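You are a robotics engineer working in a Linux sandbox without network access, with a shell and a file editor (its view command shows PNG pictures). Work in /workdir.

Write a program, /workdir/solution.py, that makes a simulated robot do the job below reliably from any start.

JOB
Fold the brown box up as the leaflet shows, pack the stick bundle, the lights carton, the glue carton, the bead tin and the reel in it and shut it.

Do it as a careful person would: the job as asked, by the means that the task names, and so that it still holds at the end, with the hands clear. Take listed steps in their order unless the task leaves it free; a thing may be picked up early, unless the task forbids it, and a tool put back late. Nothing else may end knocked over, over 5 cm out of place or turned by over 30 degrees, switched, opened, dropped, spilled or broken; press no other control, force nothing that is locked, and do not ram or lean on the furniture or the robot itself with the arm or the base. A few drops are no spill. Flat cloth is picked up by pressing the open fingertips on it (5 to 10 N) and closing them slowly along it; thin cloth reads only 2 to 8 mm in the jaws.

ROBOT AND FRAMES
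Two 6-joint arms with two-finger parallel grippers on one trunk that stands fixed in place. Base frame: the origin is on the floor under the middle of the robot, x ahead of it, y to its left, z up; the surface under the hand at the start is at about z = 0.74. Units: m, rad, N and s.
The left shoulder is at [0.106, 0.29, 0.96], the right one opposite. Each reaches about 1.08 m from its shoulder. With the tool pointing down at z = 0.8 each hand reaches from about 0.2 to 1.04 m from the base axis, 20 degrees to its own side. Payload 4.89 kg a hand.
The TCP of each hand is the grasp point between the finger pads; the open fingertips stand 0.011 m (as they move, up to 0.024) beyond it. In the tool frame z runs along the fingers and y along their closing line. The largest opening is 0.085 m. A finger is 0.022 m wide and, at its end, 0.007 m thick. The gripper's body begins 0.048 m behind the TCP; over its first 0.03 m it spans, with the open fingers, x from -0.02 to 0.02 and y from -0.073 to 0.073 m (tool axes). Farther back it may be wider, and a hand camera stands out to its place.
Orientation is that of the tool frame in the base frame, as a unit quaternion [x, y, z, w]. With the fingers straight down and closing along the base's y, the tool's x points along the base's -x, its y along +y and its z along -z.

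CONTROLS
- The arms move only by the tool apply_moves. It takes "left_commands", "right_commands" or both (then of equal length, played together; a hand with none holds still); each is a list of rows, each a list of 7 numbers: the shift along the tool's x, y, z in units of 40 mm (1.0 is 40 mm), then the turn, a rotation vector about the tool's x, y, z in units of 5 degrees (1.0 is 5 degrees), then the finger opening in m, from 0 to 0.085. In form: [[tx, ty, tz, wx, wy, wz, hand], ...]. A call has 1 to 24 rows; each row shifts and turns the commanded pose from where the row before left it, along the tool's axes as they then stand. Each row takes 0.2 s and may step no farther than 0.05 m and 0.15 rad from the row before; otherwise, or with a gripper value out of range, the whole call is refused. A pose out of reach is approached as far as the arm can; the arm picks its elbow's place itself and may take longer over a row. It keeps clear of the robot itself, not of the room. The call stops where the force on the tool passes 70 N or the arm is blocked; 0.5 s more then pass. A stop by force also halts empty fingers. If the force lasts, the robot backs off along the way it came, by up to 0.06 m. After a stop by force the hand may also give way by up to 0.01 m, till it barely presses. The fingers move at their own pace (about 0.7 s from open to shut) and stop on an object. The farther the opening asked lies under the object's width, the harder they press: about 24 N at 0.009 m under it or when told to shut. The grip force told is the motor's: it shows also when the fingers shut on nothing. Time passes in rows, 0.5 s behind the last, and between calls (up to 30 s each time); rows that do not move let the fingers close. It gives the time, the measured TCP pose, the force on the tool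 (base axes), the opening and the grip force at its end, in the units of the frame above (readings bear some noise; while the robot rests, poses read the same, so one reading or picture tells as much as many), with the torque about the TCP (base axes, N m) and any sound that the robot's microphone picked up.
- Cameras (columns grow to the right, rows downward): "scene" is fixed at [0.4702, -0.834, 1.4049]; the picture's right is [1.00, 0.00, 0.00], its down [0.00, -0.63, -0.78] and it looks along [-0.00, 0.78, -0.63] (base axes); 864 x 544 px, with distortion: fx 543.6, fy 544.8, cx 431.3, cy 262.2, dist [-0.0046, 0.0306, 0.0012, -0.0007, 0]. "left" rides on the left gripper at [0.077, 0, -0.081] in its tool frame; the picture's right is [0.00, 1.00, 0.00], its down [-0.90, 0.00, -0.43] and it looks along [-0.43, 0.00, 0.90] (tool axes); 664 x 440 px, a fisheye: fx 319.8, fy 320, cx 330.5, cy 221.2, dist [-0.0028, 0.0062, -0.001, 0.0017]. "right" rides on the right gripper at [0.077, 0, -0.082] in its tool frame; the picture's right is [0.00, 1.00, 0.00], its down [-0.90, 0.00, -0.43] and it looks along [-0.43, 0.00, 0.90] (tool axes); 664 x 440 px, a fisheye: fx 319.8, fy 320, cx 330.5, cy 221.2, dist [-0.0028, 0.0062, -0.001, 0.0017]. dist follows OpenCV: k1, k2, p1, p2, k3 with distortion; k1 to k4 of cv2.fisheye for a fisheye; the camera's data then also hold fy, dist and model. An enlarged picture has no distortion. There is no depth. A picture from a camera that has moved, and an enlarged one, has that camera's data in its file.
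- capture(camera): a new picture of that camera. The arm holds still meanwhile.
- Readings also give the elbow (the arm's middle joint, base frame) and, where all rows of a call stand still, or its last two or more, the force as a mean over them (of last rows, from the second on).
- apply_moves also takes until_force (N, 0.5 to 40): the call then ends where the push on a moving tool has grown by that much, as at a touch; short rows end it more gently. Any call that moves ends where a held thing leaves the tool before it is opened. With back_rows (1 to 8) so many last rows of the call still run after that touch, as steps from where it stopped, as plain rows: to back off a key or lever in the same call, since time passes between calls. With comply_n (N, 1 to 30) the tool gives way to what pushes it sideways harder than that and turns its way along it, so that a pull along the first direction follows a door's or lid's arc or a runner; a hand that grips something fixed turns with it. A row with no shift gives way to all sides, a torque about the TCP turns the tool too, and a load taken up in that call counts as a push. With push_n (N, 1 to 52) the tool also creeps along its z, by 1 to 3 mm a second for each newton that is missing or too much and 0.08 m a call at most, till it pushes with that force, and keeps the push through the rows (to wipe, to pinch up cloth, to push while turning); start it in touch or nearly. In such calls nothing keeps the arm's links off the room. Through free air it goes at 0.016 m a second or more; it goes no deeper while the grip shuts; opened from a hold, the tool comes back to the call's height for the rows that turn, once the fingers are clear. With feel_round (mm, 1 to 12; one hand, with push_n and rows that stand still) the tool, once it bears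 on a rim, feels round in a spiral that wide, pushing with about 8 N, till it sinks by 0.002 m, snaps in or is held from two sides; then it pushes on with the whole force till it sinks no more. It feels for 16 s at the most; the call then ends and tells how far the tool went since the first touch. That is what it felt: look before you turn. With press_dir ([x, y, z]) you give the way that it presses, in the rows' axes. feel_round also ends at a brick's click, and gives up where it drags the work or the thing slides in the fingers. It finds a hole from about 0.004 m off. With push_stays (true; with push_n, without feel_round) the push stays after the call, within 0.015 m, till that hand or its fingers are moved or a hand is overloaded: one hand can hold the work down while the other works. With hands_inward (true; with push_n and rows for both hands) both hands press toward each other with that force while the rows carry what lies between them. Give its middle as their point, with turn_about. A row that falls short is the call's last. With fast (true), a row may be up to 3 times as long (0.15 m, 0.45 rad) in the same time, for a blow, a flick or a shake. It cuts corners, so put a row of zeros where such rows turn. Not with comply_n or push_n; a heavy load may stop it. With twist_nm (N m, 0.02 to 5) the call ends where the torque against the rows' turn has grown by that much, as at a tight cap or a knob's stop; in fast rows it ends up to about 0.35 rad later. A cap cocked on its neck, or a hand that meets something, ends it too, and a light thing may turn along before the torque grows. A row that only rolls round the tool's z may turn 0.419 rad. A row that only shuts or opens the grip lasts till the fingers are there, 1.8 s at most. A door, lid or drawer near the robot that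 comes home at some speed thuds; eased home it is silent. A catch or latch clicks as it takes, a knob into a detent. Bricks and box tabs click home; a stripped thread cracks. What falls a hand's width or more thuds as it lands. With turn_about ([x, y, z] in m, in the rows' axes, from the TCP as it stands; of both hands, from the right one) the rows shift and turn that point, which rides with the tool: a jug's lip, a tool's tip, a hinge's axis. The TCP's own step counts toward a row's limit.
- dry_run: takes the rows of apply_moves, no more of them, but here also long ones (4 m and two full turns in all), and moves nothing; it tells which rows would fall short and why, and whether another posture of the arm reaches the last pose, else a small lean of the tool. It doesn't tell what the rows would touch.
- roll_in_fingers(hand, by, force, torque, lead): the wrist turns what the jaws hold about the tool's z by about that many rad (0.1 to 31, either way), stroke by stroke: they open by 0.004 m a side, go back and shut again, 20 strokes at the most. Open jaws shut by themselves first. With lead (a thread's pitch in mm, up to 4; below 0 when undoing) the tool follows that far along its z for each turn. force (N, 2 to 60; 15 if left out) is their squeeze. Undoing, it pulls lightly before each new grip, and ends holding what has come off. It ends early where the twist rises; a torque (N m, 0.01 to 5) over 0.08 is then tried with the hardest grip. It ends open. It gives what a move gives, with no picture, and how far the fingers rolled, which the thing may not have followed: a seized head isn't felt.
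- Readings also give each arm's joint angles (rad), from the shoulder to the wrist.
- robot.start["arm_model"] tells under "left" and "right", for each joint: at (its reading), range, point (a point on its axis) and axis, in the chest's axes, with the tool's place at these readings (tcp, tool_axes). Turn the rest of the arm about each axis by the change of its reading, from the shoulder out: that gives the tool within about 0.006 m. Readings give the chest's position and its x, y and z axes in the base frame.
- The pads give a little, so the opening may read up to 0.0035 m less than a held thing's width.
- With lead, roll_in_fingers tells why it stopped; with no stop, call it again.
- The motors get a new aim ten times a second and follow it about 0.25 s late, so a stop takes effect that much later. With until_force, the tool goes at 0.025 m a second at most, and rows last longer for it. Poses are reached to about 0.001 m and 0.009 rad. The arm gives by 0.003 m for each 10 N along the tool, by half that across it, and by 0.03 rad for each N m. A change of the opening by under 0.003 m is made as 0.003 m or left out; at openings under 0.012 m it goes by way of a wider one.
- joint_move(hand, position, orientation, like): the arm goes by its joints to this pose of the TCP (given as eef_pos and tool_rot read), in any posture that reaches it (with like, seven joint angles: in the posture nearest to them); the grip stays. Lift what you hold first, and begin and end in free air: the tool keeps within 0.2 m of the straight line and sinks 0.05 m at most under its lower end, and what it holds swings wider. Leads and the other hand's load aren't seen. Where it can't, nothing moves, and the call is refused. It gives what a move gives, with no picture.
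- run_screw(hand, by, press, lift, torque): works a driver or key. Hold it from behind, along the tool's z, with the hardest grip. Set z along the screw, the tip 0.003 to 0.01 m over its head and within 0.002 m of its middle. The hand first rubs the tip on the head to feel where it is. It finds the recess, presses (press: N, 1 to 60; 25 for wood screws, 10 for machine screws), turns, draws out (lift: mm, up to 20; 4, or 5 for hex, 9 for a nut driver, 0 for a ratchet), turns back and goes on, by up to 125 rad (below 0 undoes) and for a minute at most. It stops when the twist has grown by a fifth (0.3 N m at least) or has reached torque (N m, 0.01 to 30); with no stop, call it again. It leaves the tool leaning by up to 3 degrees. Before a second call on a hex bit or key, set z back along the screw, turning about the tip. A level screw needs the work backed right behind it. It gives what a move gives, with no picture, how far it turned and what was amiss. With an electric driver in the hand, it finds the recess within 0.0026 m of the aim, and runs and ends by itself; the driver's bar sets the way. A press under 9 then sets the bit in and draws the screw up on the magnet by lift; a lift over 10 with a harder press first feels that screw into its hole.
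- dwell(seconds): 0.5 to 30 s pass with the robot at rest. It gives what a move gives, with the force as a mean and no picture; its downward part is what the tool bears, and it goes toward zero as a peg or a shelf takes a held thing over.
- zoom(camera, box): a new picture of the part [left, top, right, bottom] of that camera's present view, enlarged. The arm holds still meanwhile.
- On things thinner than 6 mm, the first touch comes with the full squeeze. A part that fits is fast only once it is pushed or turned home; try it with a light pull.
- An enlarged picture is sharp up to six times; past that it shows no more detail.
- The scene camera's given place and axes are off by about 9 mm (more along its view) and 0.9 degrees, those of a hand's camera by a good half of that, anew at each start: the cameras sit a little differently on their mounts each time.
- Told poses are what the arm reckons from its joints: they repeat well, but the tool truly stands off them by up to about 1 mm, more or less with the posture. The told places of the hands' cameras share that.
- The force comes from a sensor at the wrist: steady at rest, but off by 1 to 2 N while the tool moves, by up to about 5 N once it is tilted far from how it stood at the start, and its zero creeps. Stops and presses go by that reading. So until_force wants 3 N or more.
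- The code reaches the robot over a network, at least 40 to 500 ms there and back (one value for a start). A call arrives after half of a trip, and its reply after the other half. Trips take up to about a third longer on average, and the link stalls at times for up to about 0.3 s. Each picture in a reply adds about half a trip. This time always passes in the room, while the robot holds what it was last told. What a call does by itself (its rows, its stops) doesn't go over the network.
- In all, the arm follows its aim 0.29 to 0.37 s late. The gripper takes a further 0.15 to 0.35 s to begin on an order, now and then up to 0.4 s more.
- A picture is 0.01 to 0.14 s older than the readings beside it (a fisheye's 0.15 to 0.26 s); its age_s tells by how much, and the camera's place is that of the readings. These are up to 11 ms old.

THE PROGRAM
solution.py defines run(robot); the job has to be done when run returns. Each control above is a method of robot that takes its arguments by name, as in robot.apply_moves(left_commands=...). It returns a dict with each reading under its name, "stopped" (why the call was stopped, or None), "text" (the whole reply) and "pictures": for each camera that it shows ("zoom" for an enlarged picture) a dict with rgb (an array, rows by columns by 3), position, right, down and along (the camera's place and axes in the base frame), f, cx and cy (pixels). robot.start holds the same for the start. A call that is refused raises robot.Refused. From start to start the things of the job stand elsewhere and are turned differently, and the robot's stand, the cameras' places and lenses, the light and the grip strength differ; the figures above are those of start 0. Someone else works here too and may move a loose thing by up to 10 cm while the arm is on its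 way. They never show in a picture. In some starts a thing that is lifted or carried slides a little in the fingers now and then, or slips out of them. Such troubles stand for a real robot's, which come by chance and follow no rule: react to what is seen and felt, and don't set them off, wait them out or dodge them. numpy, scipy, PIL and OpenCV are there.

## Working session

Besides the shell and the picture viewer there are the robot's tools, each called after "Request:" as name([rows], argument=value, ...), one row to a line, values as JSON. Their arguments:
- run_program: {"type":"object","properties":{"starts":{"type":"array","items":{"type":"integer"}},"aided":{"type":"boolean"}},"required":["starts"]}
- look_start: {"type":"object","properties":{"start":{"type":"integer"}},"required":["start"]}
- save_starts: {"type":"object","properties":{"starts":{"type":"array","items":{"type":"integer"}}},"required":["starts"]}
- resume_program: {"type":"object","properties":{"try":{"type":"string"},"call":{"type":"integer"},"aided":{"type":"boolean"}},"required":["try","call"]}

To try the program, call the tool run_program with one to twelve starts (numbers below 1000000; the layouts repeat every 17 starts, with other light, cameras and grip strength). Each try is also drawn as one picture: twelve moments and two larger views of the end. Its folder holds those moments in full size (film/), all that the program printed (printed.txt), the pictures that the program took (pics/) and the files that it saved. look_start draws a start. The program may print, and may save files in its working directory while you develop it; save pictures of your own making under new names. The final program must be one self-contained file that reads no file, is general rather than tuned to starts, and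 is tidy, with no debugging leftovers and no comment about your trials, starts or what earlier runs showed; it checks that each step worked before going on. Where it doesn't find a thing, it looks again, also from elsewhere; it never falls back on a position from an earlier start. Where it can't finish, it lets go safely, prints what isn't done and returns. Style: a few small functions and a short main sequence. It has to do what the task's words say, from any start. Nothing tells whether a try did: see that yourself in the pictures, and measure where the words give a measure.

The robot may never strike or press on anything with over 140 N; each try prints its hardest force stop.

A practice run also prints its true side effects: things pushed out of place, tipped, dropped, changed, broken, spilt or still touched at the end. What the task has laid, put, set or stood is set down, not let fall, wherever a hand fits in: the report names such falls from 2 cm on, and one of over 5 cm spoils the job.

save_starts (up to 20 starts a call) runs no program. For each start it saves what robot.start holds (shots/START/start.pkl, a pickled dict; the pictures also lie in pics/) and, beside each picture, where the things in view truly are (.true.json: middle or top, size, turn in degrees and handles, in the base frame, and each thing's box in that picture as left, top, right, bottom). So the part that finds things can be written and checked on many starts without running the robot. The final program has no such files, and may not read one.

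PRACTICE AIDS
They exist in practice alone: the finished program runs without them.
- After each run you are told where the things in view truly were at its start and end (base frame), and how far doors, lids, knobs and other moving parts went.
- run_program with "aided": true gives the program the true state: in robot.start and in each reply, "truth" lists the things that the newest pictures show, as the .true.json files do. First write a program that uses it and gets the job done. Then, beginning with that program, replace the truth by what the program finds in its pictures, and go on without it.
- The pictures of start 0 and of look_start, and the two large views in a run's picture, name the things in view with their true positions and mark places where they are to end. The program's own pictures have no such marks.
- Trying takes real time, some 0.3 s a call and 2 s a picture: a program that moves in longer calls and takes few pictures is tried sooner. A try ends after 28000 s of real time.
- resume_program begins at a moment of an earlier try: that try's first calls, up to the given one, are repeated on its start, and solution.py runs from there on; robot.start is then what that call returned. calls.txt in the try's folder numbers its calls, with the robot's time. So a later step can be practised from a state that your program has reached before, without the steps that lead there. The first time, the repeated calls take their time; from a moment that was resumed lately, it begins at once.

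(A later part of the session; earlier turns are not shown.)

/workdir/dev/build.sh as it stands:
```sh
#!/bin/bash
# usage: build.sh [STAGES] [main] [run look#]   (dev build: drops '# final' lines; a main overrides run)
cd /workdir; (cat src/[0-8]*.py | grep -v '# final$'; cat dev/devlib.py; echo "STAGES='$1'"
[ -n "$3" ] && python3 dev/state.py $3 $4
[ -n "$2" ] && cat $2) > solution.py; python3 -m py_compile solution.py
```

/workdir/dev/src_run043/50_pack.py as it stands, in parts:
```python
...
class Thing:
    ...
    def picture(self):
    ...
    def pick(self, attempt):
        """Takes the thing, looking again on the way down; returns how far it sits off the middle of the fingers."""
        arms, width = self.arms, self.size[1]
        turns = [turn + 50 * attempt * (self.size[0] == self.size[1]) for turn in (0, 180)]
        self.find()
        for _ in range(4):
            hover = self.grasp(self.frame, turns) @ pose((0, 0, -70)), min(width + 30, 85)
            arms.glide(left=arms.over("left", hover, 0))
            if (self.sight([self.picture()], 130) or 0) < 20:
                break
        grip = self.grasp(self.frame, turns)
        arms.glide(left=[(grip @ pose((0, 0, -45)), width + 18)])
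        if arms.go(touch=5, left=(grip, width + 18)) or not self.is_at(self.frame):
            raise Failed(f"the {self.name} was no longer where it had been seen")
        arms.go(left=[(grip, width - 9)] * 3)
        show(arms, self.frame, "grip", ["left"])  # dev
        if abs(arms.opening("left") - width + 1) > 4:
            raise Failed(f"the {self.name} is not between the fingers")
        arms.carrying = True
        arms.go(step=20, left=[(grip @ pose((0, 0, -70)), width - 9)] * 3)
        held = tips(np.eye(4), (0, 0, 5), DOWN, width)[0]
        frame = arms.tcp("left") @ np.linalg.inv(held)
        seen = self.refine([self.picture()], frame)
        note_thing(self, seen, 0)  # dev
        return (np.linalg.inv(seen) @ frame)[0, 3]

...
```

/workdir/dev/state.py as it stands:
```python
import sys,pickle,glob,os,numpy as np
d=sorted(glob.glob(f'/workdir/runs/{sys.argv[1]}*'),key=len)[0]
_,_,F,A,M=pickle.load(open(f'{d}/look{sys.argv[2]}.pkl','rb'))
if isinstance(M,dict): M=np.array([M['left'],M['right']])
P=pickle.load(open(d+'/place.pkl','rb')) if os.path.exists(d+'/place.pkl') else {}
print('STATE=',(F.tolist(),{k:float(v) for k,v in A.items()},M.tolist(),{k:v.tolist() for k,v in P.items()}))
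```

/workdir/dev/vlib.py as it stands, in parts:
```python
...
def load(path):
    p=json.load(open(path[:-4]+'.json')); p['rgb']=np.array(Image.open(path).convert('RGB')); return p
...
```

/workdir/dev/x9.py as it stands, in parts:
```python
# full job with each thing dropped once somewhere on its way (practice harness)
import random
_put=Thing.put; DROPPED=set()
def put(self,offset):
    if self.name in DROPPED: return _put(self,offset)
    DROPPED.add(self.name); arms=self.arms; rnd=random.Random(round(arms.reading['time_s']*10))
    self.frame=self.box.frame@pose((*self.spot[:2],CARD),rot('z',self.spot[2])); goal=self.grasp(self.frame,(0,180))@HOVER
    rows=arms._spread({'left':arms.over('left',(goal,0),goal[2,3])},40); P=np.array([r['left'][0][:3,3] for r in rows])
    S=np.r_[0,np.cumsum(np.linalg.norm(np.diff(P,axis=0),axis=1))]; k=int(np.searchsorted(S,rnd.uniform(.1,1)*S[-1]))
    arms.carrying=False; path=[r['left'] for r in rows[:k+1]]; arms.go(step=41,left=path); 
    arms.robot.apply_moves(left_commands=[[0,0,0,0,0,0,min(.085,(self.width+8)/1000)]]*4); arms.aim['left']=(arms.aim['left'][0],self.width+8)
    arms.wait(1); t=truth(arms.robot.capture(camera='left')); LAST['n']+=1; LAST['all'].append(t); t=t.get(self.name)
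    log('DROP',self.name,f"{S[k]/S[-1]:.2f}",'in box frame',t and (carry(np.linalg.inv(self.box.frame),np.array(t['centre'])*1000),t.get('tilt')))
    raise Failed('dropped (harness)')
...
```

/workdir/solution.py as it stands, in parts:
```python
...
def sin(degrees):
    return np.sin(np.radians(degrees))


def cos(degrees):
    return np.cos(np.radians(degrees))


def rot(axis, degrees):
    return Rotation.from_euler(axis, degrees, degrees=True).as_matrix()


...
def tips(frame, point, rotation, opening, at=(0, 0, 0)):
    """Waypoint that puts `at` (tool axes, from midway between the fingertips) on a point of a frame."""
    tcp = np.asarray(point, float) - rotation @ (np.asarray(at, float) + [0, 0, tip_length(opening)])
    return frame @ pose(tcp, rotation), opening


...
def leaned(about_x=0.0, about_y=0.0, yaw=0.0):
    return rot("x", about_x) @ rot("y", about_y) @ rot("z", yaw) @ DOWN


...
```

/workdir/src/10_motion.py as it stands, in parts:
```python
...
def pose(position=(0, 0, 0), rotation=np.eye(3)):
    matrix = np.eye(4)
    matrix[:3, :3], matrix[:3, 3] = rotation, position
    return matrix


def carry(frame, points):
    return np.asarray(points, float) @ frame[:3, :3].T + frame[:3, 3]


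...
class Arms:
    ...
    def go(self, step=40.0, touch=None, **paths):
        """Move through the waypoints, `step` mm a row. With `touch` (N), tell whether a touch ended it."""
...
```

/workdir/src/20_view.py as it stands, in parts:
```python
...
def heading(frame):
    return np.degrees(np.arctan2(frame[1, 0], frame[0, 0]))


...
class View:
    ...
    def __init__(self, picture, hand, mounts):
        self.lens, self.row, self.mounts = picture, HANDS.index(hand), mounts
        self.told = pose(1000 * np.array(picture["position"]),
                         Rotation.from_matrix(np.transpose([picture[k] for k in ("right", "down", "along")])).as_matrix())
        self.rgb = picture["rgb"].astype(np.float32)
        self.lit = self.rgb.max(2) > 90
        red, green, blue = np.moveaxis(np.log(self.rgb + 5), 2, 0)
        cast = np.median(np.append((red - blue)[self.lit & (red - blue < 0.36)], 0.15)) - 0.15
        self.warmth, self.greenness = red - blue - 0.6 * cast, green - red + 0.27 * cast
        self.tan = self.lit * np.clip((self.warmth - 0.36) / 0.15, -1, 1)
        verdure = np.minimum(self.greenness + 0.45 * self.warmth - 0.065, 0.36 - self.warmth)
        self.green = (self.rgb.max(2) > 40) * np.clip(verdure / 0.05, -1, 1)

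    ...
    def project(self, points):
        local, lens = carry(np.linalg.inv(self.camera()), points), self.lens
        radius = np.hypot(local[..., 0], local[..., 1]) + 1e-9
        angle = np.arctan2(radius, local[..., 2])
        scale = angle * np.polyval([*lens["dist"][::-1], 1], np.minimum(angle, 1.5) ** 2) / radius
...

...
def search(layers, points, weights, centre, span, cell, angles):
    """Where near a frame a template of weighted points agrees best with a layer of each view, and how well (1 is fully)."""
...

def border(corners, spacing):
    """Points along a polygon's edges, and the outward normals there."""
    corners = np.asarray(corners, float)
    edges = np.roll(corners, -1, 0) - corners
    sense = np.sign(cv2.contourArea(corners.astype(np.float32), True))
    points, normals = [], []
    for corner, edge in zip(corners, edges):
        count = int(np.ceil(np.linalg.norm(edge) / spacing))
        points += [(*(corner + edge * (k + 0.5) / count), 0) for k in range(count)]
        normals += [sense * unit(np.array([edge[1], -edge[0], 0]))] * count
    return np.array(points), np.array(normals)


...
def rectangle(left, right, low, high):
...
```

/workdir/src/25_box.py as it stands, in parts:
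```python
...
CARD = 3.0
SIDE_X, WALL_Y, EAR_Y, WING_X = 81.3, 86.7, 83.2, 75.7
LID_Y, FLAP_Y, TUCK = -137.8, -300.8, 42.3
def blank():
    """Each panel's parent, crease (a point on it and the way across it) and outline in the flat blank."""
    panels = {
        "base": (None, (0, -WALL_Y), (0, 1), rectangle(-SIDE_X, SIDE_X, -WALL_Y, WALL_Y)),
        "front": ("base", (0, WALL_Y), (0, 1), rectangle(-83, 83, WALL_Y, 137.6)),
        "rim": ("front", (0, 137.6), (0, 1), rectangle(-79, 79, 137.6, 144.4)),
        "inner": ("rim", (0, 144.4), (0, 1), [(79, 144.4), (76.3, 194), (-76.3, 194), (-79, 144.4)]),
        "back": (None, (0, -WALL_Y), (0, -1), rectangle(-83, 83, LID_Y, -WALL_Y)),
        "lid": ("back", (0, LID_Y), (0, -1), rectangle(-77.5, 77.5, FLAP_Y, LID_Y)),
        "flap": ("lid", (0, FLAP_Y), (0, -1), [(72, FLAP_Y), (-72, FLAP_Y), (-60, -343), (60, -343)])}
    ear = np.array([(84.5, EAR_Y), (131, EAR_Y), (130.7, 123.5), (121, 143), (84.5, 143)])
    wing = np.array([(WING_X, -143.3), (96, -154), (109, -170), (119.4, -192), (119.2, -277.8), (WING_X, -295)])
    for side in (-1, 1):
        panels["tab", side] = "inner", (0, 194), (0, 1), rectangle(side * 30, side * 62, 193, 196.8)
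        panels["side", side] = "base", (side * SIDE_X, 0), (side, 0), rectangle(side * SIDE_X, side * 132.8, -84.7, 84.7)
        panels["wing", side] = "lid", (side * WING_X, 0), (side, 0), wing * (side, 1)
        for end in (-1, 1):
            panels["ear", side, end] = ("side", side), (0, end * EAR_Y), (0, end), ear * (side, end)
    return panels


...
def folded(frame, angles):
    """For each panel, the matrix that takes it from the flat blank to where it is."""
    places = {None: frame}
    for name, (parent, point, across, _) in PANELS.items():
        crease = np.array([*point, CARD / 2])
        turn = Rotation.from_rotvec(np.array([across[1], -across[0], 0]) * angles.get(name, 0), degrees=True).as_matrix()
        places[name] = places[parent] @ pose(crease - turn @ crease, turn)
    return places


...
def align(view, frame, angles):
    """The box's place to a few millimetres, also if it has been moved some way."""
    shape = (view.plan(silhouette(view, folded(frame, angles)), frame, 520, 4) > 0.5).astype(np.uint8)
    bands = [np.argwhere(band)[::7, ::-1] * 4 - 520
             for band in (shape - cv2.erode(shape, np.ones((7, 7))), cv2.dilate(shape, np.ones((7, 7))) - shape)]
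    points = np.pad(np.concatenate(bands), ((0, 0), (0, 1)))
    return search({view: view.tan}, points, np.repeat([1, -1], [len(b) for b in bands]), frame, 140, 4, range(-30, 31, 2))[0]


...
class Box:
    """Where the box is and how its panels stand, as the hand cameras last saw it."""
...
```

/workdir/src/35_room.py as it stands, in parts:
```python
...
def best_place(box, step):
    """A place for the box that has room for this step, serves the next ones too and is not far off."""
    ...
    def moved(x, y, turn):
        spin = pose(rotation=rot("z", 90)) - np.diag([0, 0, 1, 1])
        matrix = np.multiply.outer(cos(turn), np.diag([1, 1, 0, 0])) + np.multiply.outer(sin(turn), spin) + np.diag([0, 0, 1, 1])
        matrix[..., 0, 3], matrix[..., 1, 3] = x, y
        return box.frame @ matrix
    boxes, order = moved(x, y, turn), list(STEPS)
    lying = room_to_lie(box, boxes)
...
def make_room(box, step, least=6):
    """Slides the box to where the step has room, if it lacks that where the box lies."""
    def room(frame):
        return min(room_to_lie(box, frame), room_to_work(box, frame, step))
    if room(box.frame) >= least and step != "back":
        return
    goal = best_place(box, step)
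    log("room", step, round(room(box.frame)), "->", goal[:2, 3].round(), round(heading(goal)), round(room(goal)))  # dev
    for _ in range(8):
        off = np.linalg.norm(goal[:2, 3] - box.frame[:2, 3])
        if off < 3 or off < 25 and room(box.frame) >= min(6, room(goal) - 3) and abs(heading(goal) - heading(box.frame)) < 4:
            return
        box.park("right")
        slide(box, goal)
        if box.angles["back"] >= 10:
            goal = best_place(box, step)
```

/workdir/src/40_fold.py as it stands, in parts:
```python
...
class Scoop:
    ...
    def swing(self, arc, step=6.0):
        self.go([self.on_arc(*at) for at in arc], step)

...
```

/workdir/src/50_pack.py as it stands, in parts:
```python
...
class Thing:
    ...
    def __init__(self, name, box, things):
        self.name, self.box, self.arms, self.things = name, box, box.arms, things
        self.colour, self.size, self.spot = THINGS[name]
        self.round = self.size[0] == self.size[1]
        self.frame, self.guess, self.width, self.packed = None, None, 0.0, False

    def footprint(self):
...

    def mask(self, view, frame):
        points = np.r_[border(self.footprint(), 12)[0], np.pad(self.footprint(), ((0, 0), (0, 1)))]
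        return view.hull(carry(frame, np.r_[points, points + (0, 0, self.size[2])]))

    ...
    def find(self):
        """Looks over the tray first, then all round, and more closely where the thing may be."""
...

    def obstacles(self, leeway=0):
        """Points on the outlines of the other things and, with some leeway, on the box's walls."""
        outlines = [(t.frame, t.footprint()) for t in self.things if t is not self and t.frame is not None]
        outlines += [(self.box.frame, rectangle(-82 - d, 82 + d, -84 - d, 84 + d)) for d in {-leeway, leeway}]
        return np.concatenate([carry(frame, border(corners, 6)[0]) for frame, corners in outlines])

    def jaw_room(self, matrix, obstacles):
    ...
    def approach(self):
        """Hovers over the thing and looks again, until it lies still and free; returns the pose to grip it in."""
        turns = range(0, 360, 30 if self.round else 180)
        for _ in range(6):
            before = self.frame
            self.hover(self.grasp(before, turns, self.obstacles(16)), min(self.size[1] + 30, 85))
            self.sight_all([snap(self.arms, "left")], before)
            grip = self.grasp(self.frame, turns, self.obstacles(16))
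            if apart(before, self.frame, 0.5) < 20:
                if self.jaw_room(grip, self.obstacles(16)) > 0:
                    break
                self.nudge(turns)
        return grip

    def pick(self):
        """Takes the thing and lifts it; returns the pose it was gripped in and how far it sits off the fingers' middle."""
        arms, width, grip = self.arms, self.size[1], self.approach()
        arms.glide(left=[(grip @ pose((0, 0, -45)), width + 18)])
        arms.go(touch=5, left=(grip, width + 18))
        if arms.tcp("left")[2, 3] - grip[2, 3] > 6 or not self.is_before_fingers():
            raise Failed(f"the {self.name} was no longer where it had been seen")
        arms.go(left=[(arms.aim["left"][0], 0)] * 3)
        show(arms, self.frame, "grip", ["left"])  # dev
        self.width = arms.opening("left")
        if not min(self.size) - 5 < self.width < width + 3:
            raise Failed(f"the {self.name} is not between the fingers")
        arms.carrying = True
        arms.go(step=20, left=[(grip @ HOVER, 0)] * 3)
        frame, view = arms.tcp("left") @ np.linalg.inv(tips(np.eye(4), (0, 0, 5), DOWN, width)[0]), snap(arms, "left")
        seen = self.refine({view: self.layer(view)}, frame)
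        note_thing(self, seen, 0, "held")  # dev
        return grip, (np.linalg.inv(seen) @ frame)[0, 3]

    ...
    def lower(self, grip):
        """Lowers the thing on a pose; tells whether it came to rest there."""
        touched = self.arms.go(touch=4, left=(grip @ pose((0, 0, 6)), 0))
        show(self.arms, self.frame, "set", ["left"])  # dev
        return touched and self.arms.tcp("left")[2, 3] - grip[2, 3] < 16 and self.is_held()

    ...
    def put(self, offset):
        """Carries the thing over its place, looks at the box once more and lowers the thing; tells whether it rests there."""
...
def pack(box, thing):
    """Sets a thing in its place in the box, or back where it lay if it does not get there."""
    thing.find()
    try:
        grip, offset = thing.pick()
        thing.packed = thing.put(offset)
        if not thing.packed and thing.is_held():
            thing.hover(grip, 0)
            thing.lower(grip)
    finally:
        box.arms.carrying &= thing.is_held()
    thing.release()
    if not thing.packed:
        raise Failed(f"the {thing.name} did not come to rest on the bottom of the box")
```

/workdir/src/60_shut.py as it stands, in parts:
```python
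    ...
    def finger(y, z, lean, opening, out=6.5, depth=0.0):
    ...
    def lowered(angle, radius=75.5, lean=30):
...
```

```bash
cd /workdir; python3 - <<'E'
p='src/50_pack.py'; s=open(p).read()
def rep(a,b):
    global s
    assert s.count(a)==1,a
    s=s.replace(a,b)
rep('''        self.frame, self.guess, self.width, self.packed = None, None, 0.0, False''',
'''        self.frame = self.guess = self.width = None
        self.packed = self.astray = False''')
rep('''    def obstacles(self, leeway=0):''','''    def is_in_box(self):
        outline = carry(np.linalg.inv(self.box.frame) @ self.frame, border(self.footprint(), 12)[0])
        return abs(outline[:, :2]).max() < WALL_Y

    def obstacles(self, leeway=0):''')
rep('''                if self.jaw_room(grip, self.obstacles(16)) > 0:
''','''                if self.jaw_room(grip, self.obstacles(16)) > 0 or self.is_in_box():
''')
rep('''    def pick(self):
        """Takes the thing and lifts it; returns the pose it was gripped in and how far it sits off the fingers' middle."""
        arms, width, grip = self.arms, self.size[1], self.approach()
''','''    def pick(self, grip):
        """Takes the thing and lifts it; returns how far it sits off the fingers' middle."""
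        arms, width = self.arms, self.size[1]
''')
rep('''        return grip, (np.linalg.inv(seen) @ frame)[0, 3]''','''        return (np.linalg.inv(seen) @ frame)[0, 3]''')
rep('''        """Lowers the thing on a pose; tells whether it came to rest there."""
        touched = self.arms.go(touch=4, left=(grip @ pose((0, 0, 6)), 0))
''','''        """Lowers the thing on a pose; tells whether it came to rest there, or on a thing that lies astray."""
        most = 26 if any(thing.astray for thing in self.things) else 16
        touched = self.arms.go(touch=4, left=(grip @ pose((0, 0, 6)), 0))
''')
rep('''grip[2, 3] < 16 and''','''grip[2, 3] < most and''')
rep('''    thing.find()
    try:
        grip, offset = thing.pick()
        thing.packed = thing.put(offset)
''','''    thing.find()
    grip = thing.approach()
    if thing.is_in_box() and thing.jaw_room(grip, thing.obstacles(10)) < 0:
        thing.packed = thing.astray = True  # it has slipped into the box and lies where the fingers have no room
        return
    try:
        thing.packed = thing.put(thing.pick(grip))
''')
open(p,'w').write(s)
s=open('dev/x9.py').read()
s=s.replace("rnd.uniform(.1,1)*S[-1]","rnd.uniform(LO,1)*S[-1]").replace("import random","import random\nLO=.6")
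s=s.replace("    if self.name in DROPPED: return _put(self,offset)\n","    if self.name in DROPPED or any(t.astray for t in self.things) or random.Random(round(self.arms.reading['time_s']*10)+1).random()<.4: return _put(self,offset)\n")
open('dev/x9.py','w').write(s)
E
dev/build.sh "" dev/x9.py; awk 'length>120 {print FILENAME":"FNR": "length}' src/*.py | wc -l
```

```text
15
```

```bash
cd /workdir; awk 'length>120 && !/# dev$/ {print FILENAME":"FNR": "$0}' src/*.py; grep -n TUCK src/*.py dev/*.py | head
```

```text
src/20_view.py:24:                          Rotation.from_matrix(np.transpose([picture[k] for k in ("right", "down", "along")])).as_matrix())
src/20_view.py:68:     """Where near a frame a template of weighted points agrees best with a layer of each view, and how well (1 is fully)."""
src/25_box.py:25:         panels["side", side] = "base", (side * SIDE_X, 0), (side, 0), rectangle(side * SIDE_X, side * 132.8, -84.7, 84.7)
src/25_box.py:41:         turn = Rotation.from_rotvec(np.array([across[1], -across[0], 0]) * angles.get(name, 0), degrees=True).as_matrix()
src/25_box.py:94:         return [((view.project(np.concatenate([carry(places[name], points) for name, points in parts])) - pixels) * ways).sum(1)
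src/25_box.py:110:     return search({view: view.tan}, points, np.repeat([1, -1], [len(b) for b in bands]), frame, 140, 4, range(-30, 31, 2))[0]
src/35_room.py:43:                        *(("right", (0, y, z), leaned(35)) for y, z in ((-380, 60), (-240, 170), (-130, 190), (-60, 110)))]
src/35_room.py:79:     outline = np.concatenate([carry(places[name], np.r_[np.c_[panel[3], np.zeros(len(panel[3]))], border(panel[3], 25)[0]])
src/35_room.py:104:         matrix = np.multiply.outer(cos(turn), np.diag([1, 1, 0, 0])) + np.multiply.outer(sin(turn), spin) + np.diag([0, 0, 1, 1])
src/35_room.py:154:         if off < 3 or off < 25 and room(box.frame) >= min(6, room(goal) - 3) and abs(heading(goal) - heading(box.frame)) < 4:
src/40_fold.py:90:     scoop.swing([(22, 3, 27, 7), (35, 2, 25, 8), (50, 1, 22, 10), (70, 0, 18, 12)] + [(a, 14, 15) for a in (85, 95, 102)], 8)
src/40_fold.py:178:     path = [tips(box.frame, rot("x", angle) @ (0, 170, 56) - (0, WALL_Y, 0), leaned(-10, 0, -90), 0) for angle in range(46, 0, -9)]
src/50_pack.py:223:         """Carries the thing over its place, looks at the box once more and lowers the thing; tells whether it rests there."""
src/60_shut.py:11:         return finger(-WALL_Y - radius * cos(angle) - 1.5 * sin(angle), 1.5 + radius * sin(angle) - 1.5 * cos(angle), *how)
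src/60_shut.py:33:     arms.go(step=8, right=[lowered(*at) for at in ((8, 115, 40), (16, 95, 38), (25, 80, 35), (35, 75, 32), (45,), (56,), (64,))])
src/25_box.py:8:LID_Y, FLAP_Y, TUCK = -137.8, -300.8, 42.3
dev/fold_run031.py:156:LID_Y, FLAP_Y, WING_X, TUCK = -137.8, -300.8, 75.7, 42.3
dev/fold_run031.py:162:    reach = TUCK - FLAP_Y - WALL_Y
dev/fold_run031.py:194:    scoop = Scoop(arms, hand, frame, TUCK, 30, flip, 0)
dev/fold_run031.py:196:    scoop.go([scoop.on_arc(48, TUCK - 2, lean=25, depth=7), scoop.on_arc(60, lean=20, depth=9), scoop.on_arc(72, lean=16, depth=10)]
```

```bash
cd /workdir; cat > dev/ed.py <<'E'
def edit(p,*pairs):
    p='/workdir/src/'+p; s=open(p).read()
    for a,b in zip(pairs[::2],pairs[1::2]):
        assert s.count(a)==1,(s.count(a),a)
        s=s.replace(a,b)
    open(p,'w').write(s)
E
python3 - <<'E'
exec(open('/workdir/dev/ed.py').read())
edit('20_view.py','''        self.told = pose(1000 * np.array(picture["position"]),
                         Rotation.from_matrix(np.transpose([picture[k] for k in ("right", "down", "along")])).as_matrix())
''','''        axes = Rotation.from_matrix(np.transpose([picture[k] for k in ("right", "down", "along")]))
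        self.told = pose(1000 * np.array(picture["position"]), axes.as_matrix())
''','''"""Where near a frame a template of weighted points agrees best with a layer of each view, and how well (1 is fully)."""''',
'''"""Where near a frame a template of weighted points best fits a layer of each view, and how well (up to 1)."""''')
edit('25_box.py','LID_Y, FLAP_Y, TUCK = -137.8, -300.8, 42.3','LID_Y, FLAP_Y = -137.8, -300.8',
'''        panels["side", side] = "base", (side * SIDE_X, 0), (side, 0), rectangle(side * SIDE_X, side * 132.8, -84.7, 84.7)
''','''        panels["side", side] = "base", (side * SIDE_X, 0), (side, 0), wall * (side, 1)
''','''    ear = np.array([(84.5''','''    wall = np.array(rectangle(SIDE_X, 132.8, -84.7, 84.7))
    ear = np.array([(84.5''',
'''        crease = np.array([*point, CARD / 2])
        turn = Rotation.from_rotvec(np.array([across[1], -across[0], 0]) * angles.get(name, 0), degrees=True).as_matrix()
''','''        crease, axis = np.array([*point, CARD / 2]), np.array([across[1], -across[0], 0])
        turn = Rotation.from_rotvec(axis * angles.get(name, 0), degrees=True).as_matrix()
''','''        return [((view.project(np.concatenate([carry(places[name], points) for name, points in parts])) - pixels) * ways).sum(1)
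                for view, (parts, pixels, ways) in zip(views, edges)]
''','''        outlines = [np.concatenate([carry(places[name], points) for name, points in parts]) for parts, _, _ in edges]
        return [((view.project(outline) - pixels) * ways).sum(1)
                for view, outline, (_, pixels, ways) in zip(views, outlines, edges)]
''','''    points = np.pad(np.concatenate(bands), ((0, 0), (0, 1)))
    return search({view: view.tan}, points, np.repeat([1, -1], [len(b) for b in bands]), frame, 140, 4, range(-30, 31, 2))[0]
''','''    points, weights = level(np.concatenate(bands)), np.repeat([1, -1], [len(band) for band in bands])
    return search({view: view.tan}, points, weights, frame, 140, 4, range(-30, 31, 2))[0]
''')
edit('20_view.py','''def border(corners, spacing):''','''def level(points):
    return np.pad(points, ((0, 0), (0, 1)))


def border(corners, spacing):''')
edit('50_pack.py','np.pad(self.footprint(), ((0, 0), (0, 1)))','level(self.footprint())',
'"""Carries the thing over its place, looks at the box once more and lowers the thing; tells whether it rests there."""',
'"""Carries the thing over its place, looks at the box again and lowers it; tells whether it rests there."""')
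edit('35_room.py','''                       *(("right", (0, y, z), leaned(35)) for y, z in ((-380, 60), (-240, 170), (-130, 190), (-60, 110)))]
''','''                       ("right", (0, -380, 60), leaned(35)), ("right", (0, -240, 170), leaned(35)),
                       ("right", (0, -130, 190), leaned(35)), ("right", (0, -60, 110), leaned(35))]
''','''carry(places[name], np.r_[np.c_[panel[3], np.zeros(len(panel[3]))], border(panel[3], 25)[0]])''','''carry(places[name], np.r_[level(panel[3]), border(panel[3], 25)[0]])''',
'''        spin = pose(rotation=rot("z", 90)) - np.diag([0, 0, 1, 1])
        matrix = np.multiply.outer(cos(turn), np.diag([1, 1, 0, 0])) + np.multiply.outer(sin(turn), spin) + np.diag([0, 0, 1, 1])
        matrix[..., 0, 3], matrix[..., 1, 3] = x, y
        return box.frame @ matrix
''','''        zero, one = np.zeros_like(x), np.ones_like(x)
        rows = [cos(turn), -sin(turn), zero, x], [sin(turn), cos(turn), zero, y], [zero, zero, one, zero]
        return box.frame @ np.moveaxis([*rows, [zero, zero, zero, one]], (0, 1), (-2, -1))
''','''        off = np.linalg.norm(goal[:2, 3] - box.frame[:2, 3])
        if off < 3 or off < 25 and room(box.frame) >= min(6, room(goal) - 3) and abs(heading(goal) - heading(box.frame)) < 4:
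''','''        off, askew = np.linalg.norm(goal[:2, 3] - box.frame[:2, 3]), abs(heading(goal) - heading(box.frame))
        if off < 3 or off < 25 and askew < 4 and room(box.frame) >= min(6, room(goal) - 3):
''')
edit('40_fold.py','''    scoop.swing([(22, 3, 27, 7), (35, 2, 25, 8), (50, 1, 22, 10), (70, 0, 18, 12)] + [(a, 14, 15) for a in (85, 95, 102)], 8)
''','''    scoop.swing([(22, 3, 27, 7), (35, 2, 25, 8), (50, 1, 22, 10), (70, 0, 18, 12)]
                + [(a, 14, 15) for a in (85, 95, 102)], 8)
''','''    path = [tips(box.frame, rot("x", angle) @ (0, 170, 56) - (0, WALL_Y, 0), leaned(-10, 0, -90), 0) for angle in range(46, 0, -9)]
''','''    path = [tips(box.frame, rot("x", angle) @ (0, 170, 56) - (0, WALL_Y, 0), leaned(-10, 0, -90), 0)
            for angle in range(46, 0, -9)]
''')
edit('60_shut.py','''        return finger(-WALL_Y - radius * cos(angle) - 1.5 * sin(angle), 1.5 + radius * sin(angle) - 1.5 * cos(angle), *how)
''','''        return finger(-WALL_Y - radius * cos(angle) - 1.5 * sin(angle), 1.5 + radius * sin(angle) - 1.5 * cos(angle),
                      *how)
''','''    arms.go(step=8, right=[lowered(*at) for at in ((8, 115, 40), (16, 95, 38), (25, 80, 35), (35, 75, 32), (45,), (56,), (64,))])
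''','''    arms.go(step=8, right=[lowered(8, 115, 40), lowered(16, 95, 38), lowered(25, 80, 35), lowered(35, 75, 32),
                           lowered(45), lowered(56), lowered(64)])
''')
E
awk 'length>120 && !/# dev$/ {print FILENAME":"FNR": "$0}' src/*.py; dev/build.sh "" dev/x9.py; python3 -m pyflakes solution.py | head; cat > /tmp/chk.py <<'E'
exec(open('/workdir/dev/vlib.py').read())
import types,time
box=Box(types.SimpleNamespace(reserve=0),pickle.load(open('/workdir/runs/068_start204/place.pkl','rb')))
t=time.time(); g=best_place(box,('side',1)); print(g[:2,3],heading(g),time.time()-t)
E
python3 /tmp/chk.py; grep -m1 room runs/068_start204/log.txt
```

```text
[ 493.19 -129.13] -22.5 8.003359317779541
room ('ear', -1, -1) -10 -> [ 499. -133.] -23 18
python3.13: No module named pyflakes
```

Request:
run_program(starts=[212,213,214,215,216,217], aided=true)

```text
start 212: the program ran to its end; ended at 1287 s after 566 calls; force stops 0; side effects: kit lights was dropped, not set down; lights carton was let fall 6 cm into its place; picture: runs/069_start212/film.png
truly, at the start (base frame, m): brown box middle [0.409, -0.099, 0.741], turned 174.0 degrees; stick bundle middle [0.314, 0.197, 0.754], turned 103.0 degrees; brown box inside top [0.409, -0.101, 0.743], turned 174.0 degrees; lights carton middle [0.384, 0.213, 0.754], turned 103.0 degrees; glue carton middle [0.448, 0.228, 0.753], turned 103.0 degrees; bead tin middle [0.523, 0.202, 0.753], turned 103.0 degrees; reel middle [0.504, 0.284, 0.754], turned 103.0 degrees; brown box leaflet middle [0.75, -0.083, 0.873], turned -78.0 degrees; green picking tray middle [0.411, 0.219, 0.745], turned 103.0 degrees; brown box left side middle [0.516, -0.11, 0.741], turned to -0.0 degrees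 (shut 90.0, open 0.0); brown box left back ear middle [0.504, -0.221, 0.741], turned to 0.0 degrees (shut 90.0, open 0.0); brown box left front ear middle [0.527, 0.002, 0.741], turned to -0.0 degrees (shut 90.0, open 0.0); brown box back wall middle [0.398, -0.211, 0.741], turned to -0.0 degrees (shut 90.0, open 0.0); brown box front wall middle [0.421, 0.013, 0.741], turned to -0.0 degrees (shut 90.0, open 0.0); brown box left lid wing middle [0.483, -0.33, 0.741], turned to 0.0 degrees (shut 90.0, open 0.0); brown box wall top middle [0.423, 0.041, 0.741], turned to -0.0 degrees (shut 90.0, open 0.0)
truly, at the end (base frame, m): brown box middle [0.497, -0.103, 0.741], turned 174.0 degrees; stick bundle middle [0.491, -0.163, 0.753], turned -6.0 degrees; brown box inside top [0.497, -0.105, 0.743], turned 174.0 degrees; lights carton middle [0.453, -0.087, 0.753], turned 82.0 degrees; glue carton middle [0.448, 0.228, 0.753], turned 103.0 degrees; bead tin middle [0.523, 0.202, 0.753], turned 103.0 degrees; reel middle [0.504, 0.284, 0.754], turned 103.0 degrees; brown box lid flap middle [0.469, -0.365, 0.883], turned to 56.2 degrees (shut 90.0, open 0.0); brown box wall top middle [0.506, -0.02, 0.792], turned to 92.8 degrees (shut 90.0, open 0.0); brown box right side middle [0.416, -0.095, 0.767], turned to 89.5 degrees (shut 90.0, open 0.0); brown box right front ear middle [0.453, -0.015, 0.767], turned to 89.6 degrees (shut 90.0, open 0.0); brown box inner wall middle [0.505, -0.024, 0.767], turned to 86.4 degrees (shut 90.0, open 0.0); brown box right lid wing middle [0.402, -0.282, 0.834], turned to 93.9 degrees (shut 90.0, open 0.0); brown box front wall middle [0.506, -0.017, 0.767], turned to 89.5 degrees (shut 90.0, open 0.0); brown box right back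 ear middle [0.435, -0.182, 0.767], turned to 86.0 degrees (shut 90.0, open 0.0); brown box lid middle [0.476, -0.298, 0.816], turned to 1.5 degrees (shut 90.0, open 0.0)
truly, parts that move: brown box left side turns from 90 (shut) to 0 (open) degrees: -0 at the start, -0 to 141.3 on the way, 89.5 at the end; brown box left back ear turns from 90 (shut) to 0 (open) degrees: 0 at the start, -13.8 to 146.7 on the way, 86.7 at the end; brown box left front ear turns from 90 (shut) to 0 (open) degrees: -0 at the start, -13.9 to 147 on the way, 89.6 at the end; brown box back wall turns from 90 (shut) to 0 (open) degrees: -0 at the start, -0 to 90.5 on the way, 33.2 at the end; brown box front wall turns from 90 (shut) to 0 (open) degrees: -0 at the start, -0 to 92.7 on the way, 89.5 at the end; brown box left lid wing turns from 90 (shut) to 0 (open) degrees: 0 at the start, 0 to 157.3 on the way, 94 at the end; brown box wall top turns from 90 (shut) to 0 (open) degrees: -0 at the start, -0 to 95.1 on the way, 92.8 at the end; brown box lid flap turns from 90 (shut) to 0 (open) degrees: 0 at the start, 0 to 96.5 on the way, 56.2 at the end
Not done: packing the lights carton, and all that follows (the lights carton was no longer where it had been seen)

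start 213: the program ran to its end; ended at 1643 s after 598 calls; force stops 0; side effects: kit sticks was dropped, not set down; stick bundle was let fall 7 cm into its place; picture: runs/069_start213/film.png
truly, at the start (base frame, m): brown box middle [0.539, -0.273, 0.741], turned 158.0 degrees; stick bundle middle [0.581, 0.115, 0.754], turned -150.0 degrees; brown box inside top [0.538, -0.274, 0.743], turned 158.0 degrees; lights carton middle [0.546, 0.178, 0.754], turned -150.0 degrees; glue carton middle [0.513, 0.235, 0.753], turned -150.0 degrees; bead tin middle [0.516, 0.314, 0.753], turned -150.0 degrees; reel middle [0.443, 0.272, 0.754], turned -150.0 degrees; brown box inner wall middle [0.601, -0.115, 0.741], turned to -0.0 degrees (shut 90.0, open 0.0); brown box wall top middle [0.591, -0.141, 0.741], turned to -0.0 degrees (shut 90.0, open 0.0); brown box front wall middle [0.58, -0.168, 0.741], turned to -0.0 degrees (shut 90.0, open 0.0); brown box right front ear middle [0.481, -0.129, 0.741], turned to -0.0 degrees (shut 90.0, open 0.0); brown box left front ear middle [0.68, -0.207, 0.741], turned to -0.0 degrees (shut 90.0, open 0.0); brown box right side middle [0.439, -0.233, 0.741], turned to -0.0 degrees (shut 90.0, open 0.0); green picking tray middle [0.532, 0.202, 0.745], turned -150.0 degrees; brown box leaflet middle [0.845, -0.184, 0.873], turned -86.0 degrees; brown box left side middle [0.638, -0.312, 0.741], turned to -0.0 degrees (shut 90.0, open 0.0)
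truly, at the end (base frame, m): brown box middle [0.577, -0.239, 0.741], turned 159.0 degrees; stick bundle middle [0.554, -0.294, 0.753], turned 158.0 degrees; brown box inside top [0.577, -0.24, 0.743], turned 159.0 degrees; lights carton middle [0.537, -0.211, 0.753], turned -111.0 degrees; glue carton middle [0.601, -0.229, 0.752], turned 159.0 degrees; bead tin middle [0.592, -0.261, 0.752], turned 99.0 degrees; reel middle [0.616, -0.195, 0.753], turned 98.0 degrees; brown box back wall middle [0.545, -0.32, 0.767], turned to 87.6 degrees (shut 90.0, open 0.0); brown box wall top middle [0.608, -0.161, 0.792], turned to 92.6 degrees (shut 90.0, open 0.0); brown box right back ear middle [0.497, -0.297, 0.767], turned to 89.4 degrees (shut 90.0, open 0.0); brown box left back ear middle [0.596, -0.336, 0.767], turned to 89.4 degrees (shut 90.0, open 0.0); brown box front wall middle [0.609, -0.158, 0.767], turned to 89.5 degrees (shut 90.0, open 0.0); brown box right front ear middle [0.559, -0.142, 0.767], turned to 89.6 degrees (shut 90.0, open 0.0); brown box inner wall middle [0.606, -0.164, 0.767], turned to 86.6 degrees (shut 90.0, open 0.0); brown box lid flap middle [0.605, -0.169, 0.767], turned to 85.9 degrees (shut 90.0, open 0.0); brown box lid middle [0.575, -0.245, 0.79], turned to 93.8 degrees (shut 90.0, open 0.0)
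truly, parts that move: brown box inner wall turns from 90 (shut) to 0 (open) degrees: -0 at the start, -0 to 113.1 on the way, 86.6 at the end; brown box wall top turns from 90 (shut) to 0 (open) degrees: -0 at the start, -0 to 94.8 on the way, 92.6 at the end; brown box front wall turns from 90 (shut) to 0 (open) degrees: -0 at the start, -0 to 92.7 on the way, 89.5 at the end; brown box right front ear turns from 90 (shut) to 0 (open) degrees: -0 at the start, -13.8 to 145.7 on the way, 89.6 at the end; brown box left front ear turns from 90 (shut) to 0 (open) degrees: -0 at the start, -11.6 to 145.7 on the way, 89.6 at the end; brown box right side turns from 90 (shut) to 0 (open) degrees: -0 at the start, -0 to 141.2 on the way, 89.5 at the end; brown box left side turns from 90 (shut) to 0 (open) degrees: -0 at the start, -0 to 140.2 on the way, 89.5 at the end; brown box lid flap turns from 90 (shut) to 0 (open) degrees: 0 at the start, 0 to 98.4 on the way, 85.9 at the end

start 214: the program ran to its end; ended at 1347 s after 570 calls; force stops 0; side effects: kit beads was dropped, not set down; bead tin was let fall 7 cm into its place; picture: runs/069_start214/film.png
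truly, at the start (base frame, m): brown box middle [0.464, -0.13, 0.741], turned 179.0 degrees; stick bundle middle [0.568, 0.344, 0.754], turned -45.0 degrees; brown box inside top [0.464, -0.132, 0.743], turned 179.0 degrees; lights carton middle [0.517, 0.293, 0.754], turned -45.0 degrees; glue carton middle [0.471, 0.246, 0.753], turned -45.0 degrees; bead tin middle [0.394, 0.228, 0.753], turned -45.0 degrees; reel middle [0.454, 0.169, 0.754], turned -45.0 degrees; brown box left side middle [0.571, -0.131, 0.741], turned to -0.0 degrees (shut 90.0, open 0.0); brown box left front ear middle [0.572, -0.019, 0.741], turned to -0.0 degrees (shut 90.0, open 0.0); brown box front wall middle [0.465, -0.018, 0.741], turned to -0.0 degrees (shut 90.0, open 0.0); brown box leaflet middle [0.779, -0.181, 0.873], turned -104.0 degrees; brown box wall top middle [0.465, 0.011, 0.741], turned to -0.0 degrees (shut 90.0, open 0.0); green picking tray middle [0.498, 0.273, 0.745], turned -45.0 degrees; brown box inner wall middle [0.465, 0.04, 0.741], turned to -0.0 degrees (shut 90.0, open 0.0); brown box left back ear middle [0.57, -0.243, 0.741], turned to 0.0 degrees (shut 90.0, open 0.0); brown box back wall middle [0.463, -0.242, 0.741], turned to -0.0 degrees (shut 90.0, open 0.0)
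truly, at the end (base frame, m): brown box middle [0.475, -0.104, 0.741], turned 180.0 degrees; stick bundle middle [0.473, -0.162, 0.753], turned 180.0 degrees; brown box inside top [0.475, -0.106, 0.743], turned 180.0 degrees; lights carton middle [0.428, -0.09, 0.753], turned -91.0 degrees; glue carton middle [0.494, -0.085, 0.752], turned 0.0 degrees; bead tin middle [0.476, -0.049, 0.752], turned -87.0 degrees; reel middle [0.518, -0.048, 0.76], turned -94.0 degrees; green picking tray middle [0.498, 0.273, 0.745], turned -45.0 degrees; brown box back wall middle [0.475, -0.191, 0.767], turned to 87.6 degrees (shut 90.0, open 0.0); brown box wall top middle [0.475, -0.02, 0.792], turned to 91.8 degrees (shut 90.0, open 0.0); brown box right back ear middle [0.422, -0.187, 0.767], turned to 89.4 degrees (shut 90.0, open 0.0); brown box left back ear middle [0.528, -0.187, 0.767], turned to 89.4 degrees (shut 90.0, open 0.0); brown box front wall middle [0.475, -0.017, 0.767], turned to 89.4 degrees (shut 90.0, open 0.0); brown box right front ear middle [0.423, -0.02, 0.767], turned to 89.6 degrees (shut 90.0, open 0.0); brown box inner wall middle [0.475, -0.024, 0.767], turned to 87.4 degrees (shut 90.0, open 0.0); brown box lid flap middle [0.475, -0.029, 0.767], turned to 85.8 degrees (shut 90.0, open 0.0)
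truly, parts that move: brown box left side turns from 90 (shut) to 0 (open) degrees: -0 at the start, -0 to 140 on the way, 89.5 at the end; brown box left front ear turns from 90 (shut) to 0 (open) degrees: -0 at the start, -11.3 to 144.5 on the way, 89.6 at the end; brown box front wall turns from 90 (shut) to 0 (open) degrees: -0 at the start, -0 to 92.8 on the way, 89.4 at the end; brown box wall top turns from 90 (shut) to 0 (open) degrees: -0 at the start, -0 to 94.7 on the way, 91.8 at the end; brown box inner wall turns from 90 (shut) to 0 (open) degrees: -0 at the start, -0 to 122 on the way, 87.4 at the end; brown box left back ear turns from 90 (shut) to 0 (open) degrees: 0 at the start, -11.3 to 145.8 on the way, 89.4 at the end; brown box back wall turns from 90 (shut) to 0 (open) degrees: -0 at the start, -0.1 to 90.5 on the way, 87.6 at the end; brown box lid flap turns from 90 (shut) to 0 (open) degrees: 0 at the start, 0 to 97 on the way, 85.8 at the end

start 215: the program ran to its end; ended at 1671 s after 720 calls; force stops 0; side effects: kit glue was dropped, not set down; glue carton was let fall 6 cm into its place; picture: runs/069_start215/film.png
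truly, at the start (base frame, m): brown box middle [0.834, -0.206, 0.741], turned -151.0 degrees; stick bundle middle [0.489, 0.216, 0.754], turned 39.0 degrees; brown box inside top [0.834, -0.208, 0.743], turned -151.0 degrees; lights carton middle [0.534, 0.16, 0.754], turned 39.0 degrees; glue carton middle [0.575, 0.109, 0.753], turned 39.0 degrees; bead tin middle [0.585, 0.03, 0.753], turned 39.0 degrees; reel middle [0.65, 0.083, 0.754], turned 39.0 degrees; brown box right side middle [0.74, -0.258, 0.741], turned to -0.0 degrees (shut 90.0, open 0.0); brown box right front ear middle [0.686, -0.159, 0.741], turned to -0.0 degrees (shut 90.0, open 0.0); brown box right back ear middle [0.793, -0.356, 0.741], turned to 0.0 degrees (shut 90.0, open 0.0); brown box front wall middle [0.78, -0.108, 0.741], turned to -0.0 degrees (shut 90.0, open 0.0); brown box wall top middle [0.766, -0.082, 0.741], turned to -0.0 degrees (shut 90.0, open 0.0); brown box back wall middle [0.887, -0.305, 0.741], turned to -0.0 degrees (shut 90.0, open 0.0); green picking tray middle [0.551, 0.139, 0.745], turned 39.0 degrees; brown box inner wall middle [0.752, -0.058, 0.741], turned to -0.0 degrees (shut 90.0, open 0.0); brown box right lid wing middle [0.855, -0.448, 0.741], turned to 0.0 degrees (shut 90.0, open 0.0)
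truly, at the end (base frame, m): brown box middle [0.639, -0.124, 0.741], turned -148.0 degrees; stick bundle middle [0.671, -0.174, 0.753], turned 33.0 degrees; brown box inside top [0.64, -0.125, 0.743], turned -148.0 degrees; lights carton middle [0.597, -0.139, 0.753], turned 122.0 degrees; glue carton middle [0.634, -0.064, 0.752], turned 34.0 degrees; bead tin middle [0.668, -0.13, 0.752], turned -19.0 degrees; reel middle [0.628, -0.07, 0.772], turned -19.0 degrees; green picking tray middle [0.551, 0.139, 0.745], turned 39.0 degrees; brown box back wall middle [0.686, -0.198, 0.767], turned to 87.6 degrees (shut 90.0, open 0.0); brown box wall top middle [0.595, -0.053, 0.792], turned to 91.6 degrees (shut 90.0, open 0.0); brown box right back ear middle [0.639, -0.223, 0.767], turned to 89.4 degrees (shut 90.0, open 0.0); brown box left back ear middle [0.729, -0.166, 0.767], turned to 89.4 degrees (shut 90.0, open 0.0); brown box front wall middle [0.593, -0.05, 0.767], turned to 89.4 degrees (shut 90.0, open 0.0); brown box right front ear middle [0.551, -0.081, 0.767], turned to 89.6 degrees (shut 90.0, open 0.0); brown box inner wall middle [0.597, -0.056, 0.767], turned to 87.6 degrees (shut 90.0, open 0.0); brown box lid flap middle [0.599, -0.06, 0.767], turned to 85.9 degrees (shut 90.0, open 0.0)
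truly, parts that move: brown box right side turns from 90 (shut) to 0 (open) degrees: -0 at the start, -0 to 141.5 on the way, 89.5 at the end; brown box right front ear turns from 90 (shut) to 0 (open) degrees: -0 at the start, -14.4 to 148.7 on the way, 89.6 at the end; brown box right back ear turns from 90 (shut) to 0 (open) degrees: 0 at the start, -14.4 to 147.3 on the way, 89.4 at the end; brown box front wall turns from 90 (shut) to 0 (open) degrees: -0 at the start, -0 to 92.9 on the way, 89.4 at the end; brown box wall top turns from 90 (shut) to 0 (open) degrees: -0 at the start, -0 to 94.1 on the way, 91.6 at the end; brown box back wall turns from 90 (shut) to 0 (open) degrees: -0 at the start, -0 to 90.5 on the way, 87.6 at the end; brown box inner wall turns from 90 (shut) to 0 (open) degrees: -0 at the start, -0 to 120.7 on the way, 87.6 at the end; brown box right lid wing turns from 90 (shut) to 0 (open) degrees: 0 at the start, 0 to 154.5 on the way, 91.9 at the end

start 216: the program ran to its end; ended at 1594 s after 646 calls; force stops 0; side effects: kit lights was dropped, not set down; lights carton was let fall 7 cm into its place; picture: runs/069_start216/film.png
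truly, at the start (base frame, m): brown box middle [0.393, -0.272, 0.741], turned -159.0 degrees; stick bundle middle [0.462, 0.218, 0.754], turned -24.0 degrees; brown box inside top [0.393, -0.274, 0.743], turned -159.0 degrees; lights carton middle [0.433, 0.152, 0.754], turned -24.0 degrees; glue carton middle [0.406, 0.092, 0.753], turned -24.0 degrees; bead tin middle [0.34, 0.048, 0.753], turned -24.0 degrees; reel middle [0.416, 0.014, 0.754], turned -24.0 degrees; brown box left lid wing middle [0.561, -0.447, 0.741], turned to 0.0 degrees (shut 90.0, open 0.0); green picking tray middle [0.421, 0.127, 0.745], turned -24.0 degrees; brown box left back ear middle [0.532, -0.34, 0.741], turned to 0.0 degrees (shut 90.0, open 0.0); brown box leaflet middle [0.756, -0.169, 0.873], turned -93.0 degrees; brown box lid middle [0.469, -0.478, 0.741], turned to 0.0 degrees (shut 90.0, open 0.0); brown box lid flap middle [0.505, -0.574, 0.741], turned to 0.0 degrees (shut 90.0, open 0.0); brown box back wall middle [0.432, -0.378, 0.741], turned to -0.0 degrees (shut 90.0, open 0.0); brown box left side middle [0.493, -0.235, 0.741], turned to -0.0 degrees (shut 90.0, open 0.0); brown box right lid wing middle [0.38, -0.515, 0.741], turned to 0.0 degrees (shut 90.0, open 0.0)
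truly, at the end (base frame, m): brown box middle [0.494, -0.251, 0.741], turned -166.0 degrees; stick bundle middle [0.508, -0.307, 0.753], turned 14.0 degrees; brown box inside top [0.494, -0.252, 0.743], turned -166.0 degrees; lights carton middle [0.447, -0.25, 0.753], turned -72.0 degrees; glue carton middle [0.406, 0.092, 0.753], turned -24.0 degrees; bead tin middle [0.34, 0.048, 0.753], turned -24.0 degrees; reel middle [0.416, 0.014, 0.754], turned -24.0 degrees; brown box lid flap middle [0.557, -0.497, 0.893], turned to 57.1 degrees (shut 90.0, open 0.0); brown box wall top middle [0.473, -0.17, 0.792], turned to 92.3 degrees (shut 90.0, open 0.0); brown box right side middle [0.415, -0.271, 0.767], turned to 89.4 degrees (shut 90.0, open 0.0); brown box right front ear middle [0.422, -0.183, 0.767], turned to 89.6 degrees (shut 90.0, open 0.0); brown box inner wall middle [0.474, -0.174, 0.767], turned to 86.9 degrees (shut 90.0, open 0.0); brown box right lid wing middle [0.466, -0.446, 0.839], turned to 94.7 degrees (shut 90.0, open 0.0); brown box front wall middle [0.472, -0.167, 0.767], turned to 89.5 degrees (shut 90.0, open 0.0); brown box lid middle [0.542, -0.437, 0.822], turned to 1.5 degrees (shut 90.0, open 0.0); brown box right back ear middle [0.463, -0.347, 0.767], turned to 86.0 degrees (shut 90.0, open 0.0)
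truly, parts that move: brown box left lid wing turns from 90 (shut) to 0 (open) degrees: 0 at the start, 0 to 156 on the way, 93.3 at the end; brown box left back ear turns from 90 (shut) to 0 (open) degrees: 0 at the start, -13.4 to 146.6 on the way, 86.7 at the end; brown box lid turns from 90 (shut) to 0 (open) degrees: 0 at the start, -0.1 to 15.3 on the way, 1.5 at the end; brown box lid flap turns from 90 (shut) to 0 (open) degrees: 0 at the start, 0 to 98.1 on the way, 57.1 at the end; brown box back wall turns from 90 (shut) to 0 (open) degrees: -0 at the start, -0.1 to 40.5 on the way, 36.3 at the end; brown box left side turns from 90 (shut) to 0 (open) degrees: -0 at the start, -0 to 141.1 on the way, 89.4 at the end; brown box right lid wing turns from 90 (shut) to 0 (open) degrees: 0 at the start, 0 to 158.3 on the way, 94.7 at the end; brown box inner wall turns from 90 (shut) to 0 (open) degrees: -0 at the start, -0 to 120.7 on the way, 86.9 at the end
Not done: packing the lights carton, and all that follows (the lights carton was no longer where it had been seen)

start 217: the program ran to its end; ended at 1903 s after 838 calls; force stops 0; side effects: kit sticks was dropped, not set down; stick bundle was let fall 7 cm into its place; picture: runs/069_start217/film.png
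truly, at the start (base frame, m): brown box middle [0.442, -0.114, 0.741], turned 154.0 degrees; stick bundle middle [0.438, 0.361, 0.754], turned -2.0 degrees; brown box inside top [0.441, -0.115, 0.743], turned 154.0 degrees; lights carton middle [0.435, 0.289, 0.754], turned -2.0 degrees; glue carton middle [0.433, 0.223, 0.753], turned -2.0 degrees; bead tin middle [0.389, 0.157, 0.753], turned -2.0 degrees; reel middle [0.473, 0.155, 0.754], turned -2.0 degrees; brown box leaflet middle [0.73, -0.014, 0.873], turned -84.0 degrees; brown box left side middle [0.538, -0.161, 0.741], turned to -0.0 degrees (shut 90.0, open 0.0); brown box left front ear middle [0.588, -0.061, 0.741], turned to -0.0 degrees (shut 90.0, open 0.0); brown box left back ear middle [0.488, -0.262, 0.741], turned to 0.0 degrees (shut 90.0, open 0.0); brown box front wall middle [0.492, -0.013, 0.741], turned to -0.0 degrees (shut 90.0, open 0.0); brown box wall top middle [0.505, 0.013, 0.741], turned to -0.0 degrees (shut 90.0, open 0.0); brown box inner wall middle [0.517, 0.038, 0.741], turned to -0.0 degrees (shut 90.0, open 0.0); brown box back wall middle [0.392, -0.215, 0.741], turned to -0.0 degrees (shut 90.0, open 0.0); green picking tray middle [0.434, 0.261, 0.745], turned -2.0 degrees
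truly, at the end (base frame, m): brown box middle [0.513, -0.065, 0.741], turned 166.0 degrees; stick bundle middle [0.499, -0.125, 0.753], turned -14.0 degrees; brown box inside top [0.513, -0.067, 0.743], turned 166.0 degrees; lights carton middle [0.435, 0.289, 0.754], turned -2.0 degrees; glue carton middle [0.433, 0.223, 0.753], turned -2.0 degrees; bead tin middle [0.389, 0.157, 0.753], turned -2.0 degrees; reel middle [0.473, 0.155, 0.754], turned -2.0 degrees; brown box lid flap middle [0.452, -0.32, 0.884], turned to 56.2 degrees (shut 90.0, open 0.0); brown box right back ear middle [0.442, -0.135, 0.767], turned to 86.1 degrees (shut 90.0, open 0.0); brown box right lid wing middle [0.396, -0.23, 0.835], turned to 93.6 degrees (shut 90.0, open 0.0); brown box wall top middle [0.533, 0.016, 0.792], turned to 92.9 degrees (shut 90.0, open 0.0); brown box right side middle [0.434, -0.046, 0.767], turned to 89.5 degrees (shut 90.0, open 0.0); brown box left back ear middle [0.545, -0.161, 0.767], turned to 85.2 degrees (shut 90.0, open 0.0); brown box lid middle [0.468, -0.256, 0.817], turned to 1.4 degrees (shut 90.0, open 0.0); brown box left lid wing middle [0.543, -0.265, 0.835], turned to 94.1 degrees (shut 90.0, open 0.0); brown box back wall middle [0.488, -0.17, 0.756], turned to 33.6 degrees (shut 90.0, open 0.0)
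truly, parts that move: brown box left side turns from 90 (shut) to 0 (open) degrees: -0 at the start, -0 to 140.4 on the way, 89.5 at the end; brown box left front ear turns from 90 (shut) to 0 (open) degrees: -0 at the start, -12.1 to 146.5 on the way, 89.6 at the end; brown box left back ear turns from 90 (shut) to 0 (open) degrees: 0 at the start, -12.1 to 144.6 on the way, 85.2 at the end; brown box front wall turns from 90 (shut) to 0 (open) degrees: -0 at the start, -0 to 93 on the way, 89.5 at the end; brown box wall top turns from 90 (shut) to 0 (open) degrees: -0 at the start, -0 to 95.4 on the way, 92.9 at the end; brown box inner wall turns from 90 (shut) to 0 (open) degrees: -0 at the start, -0 to 121.9 on the way, 86.3 at the end; brown box back wall turns from 90 (shut) to 0 (open) degrees: -0 at the start, -0 to 90.5 on the way, 33.6 at the end; brown box lid flap turns from 90 (shut) to 0 (open) degrees: 0 at the start, 0 to 96.6 on the way, 56.2 at the end
Not done: packing the stick bundle, and all that follows (the stick bundle was not to be seen)
```

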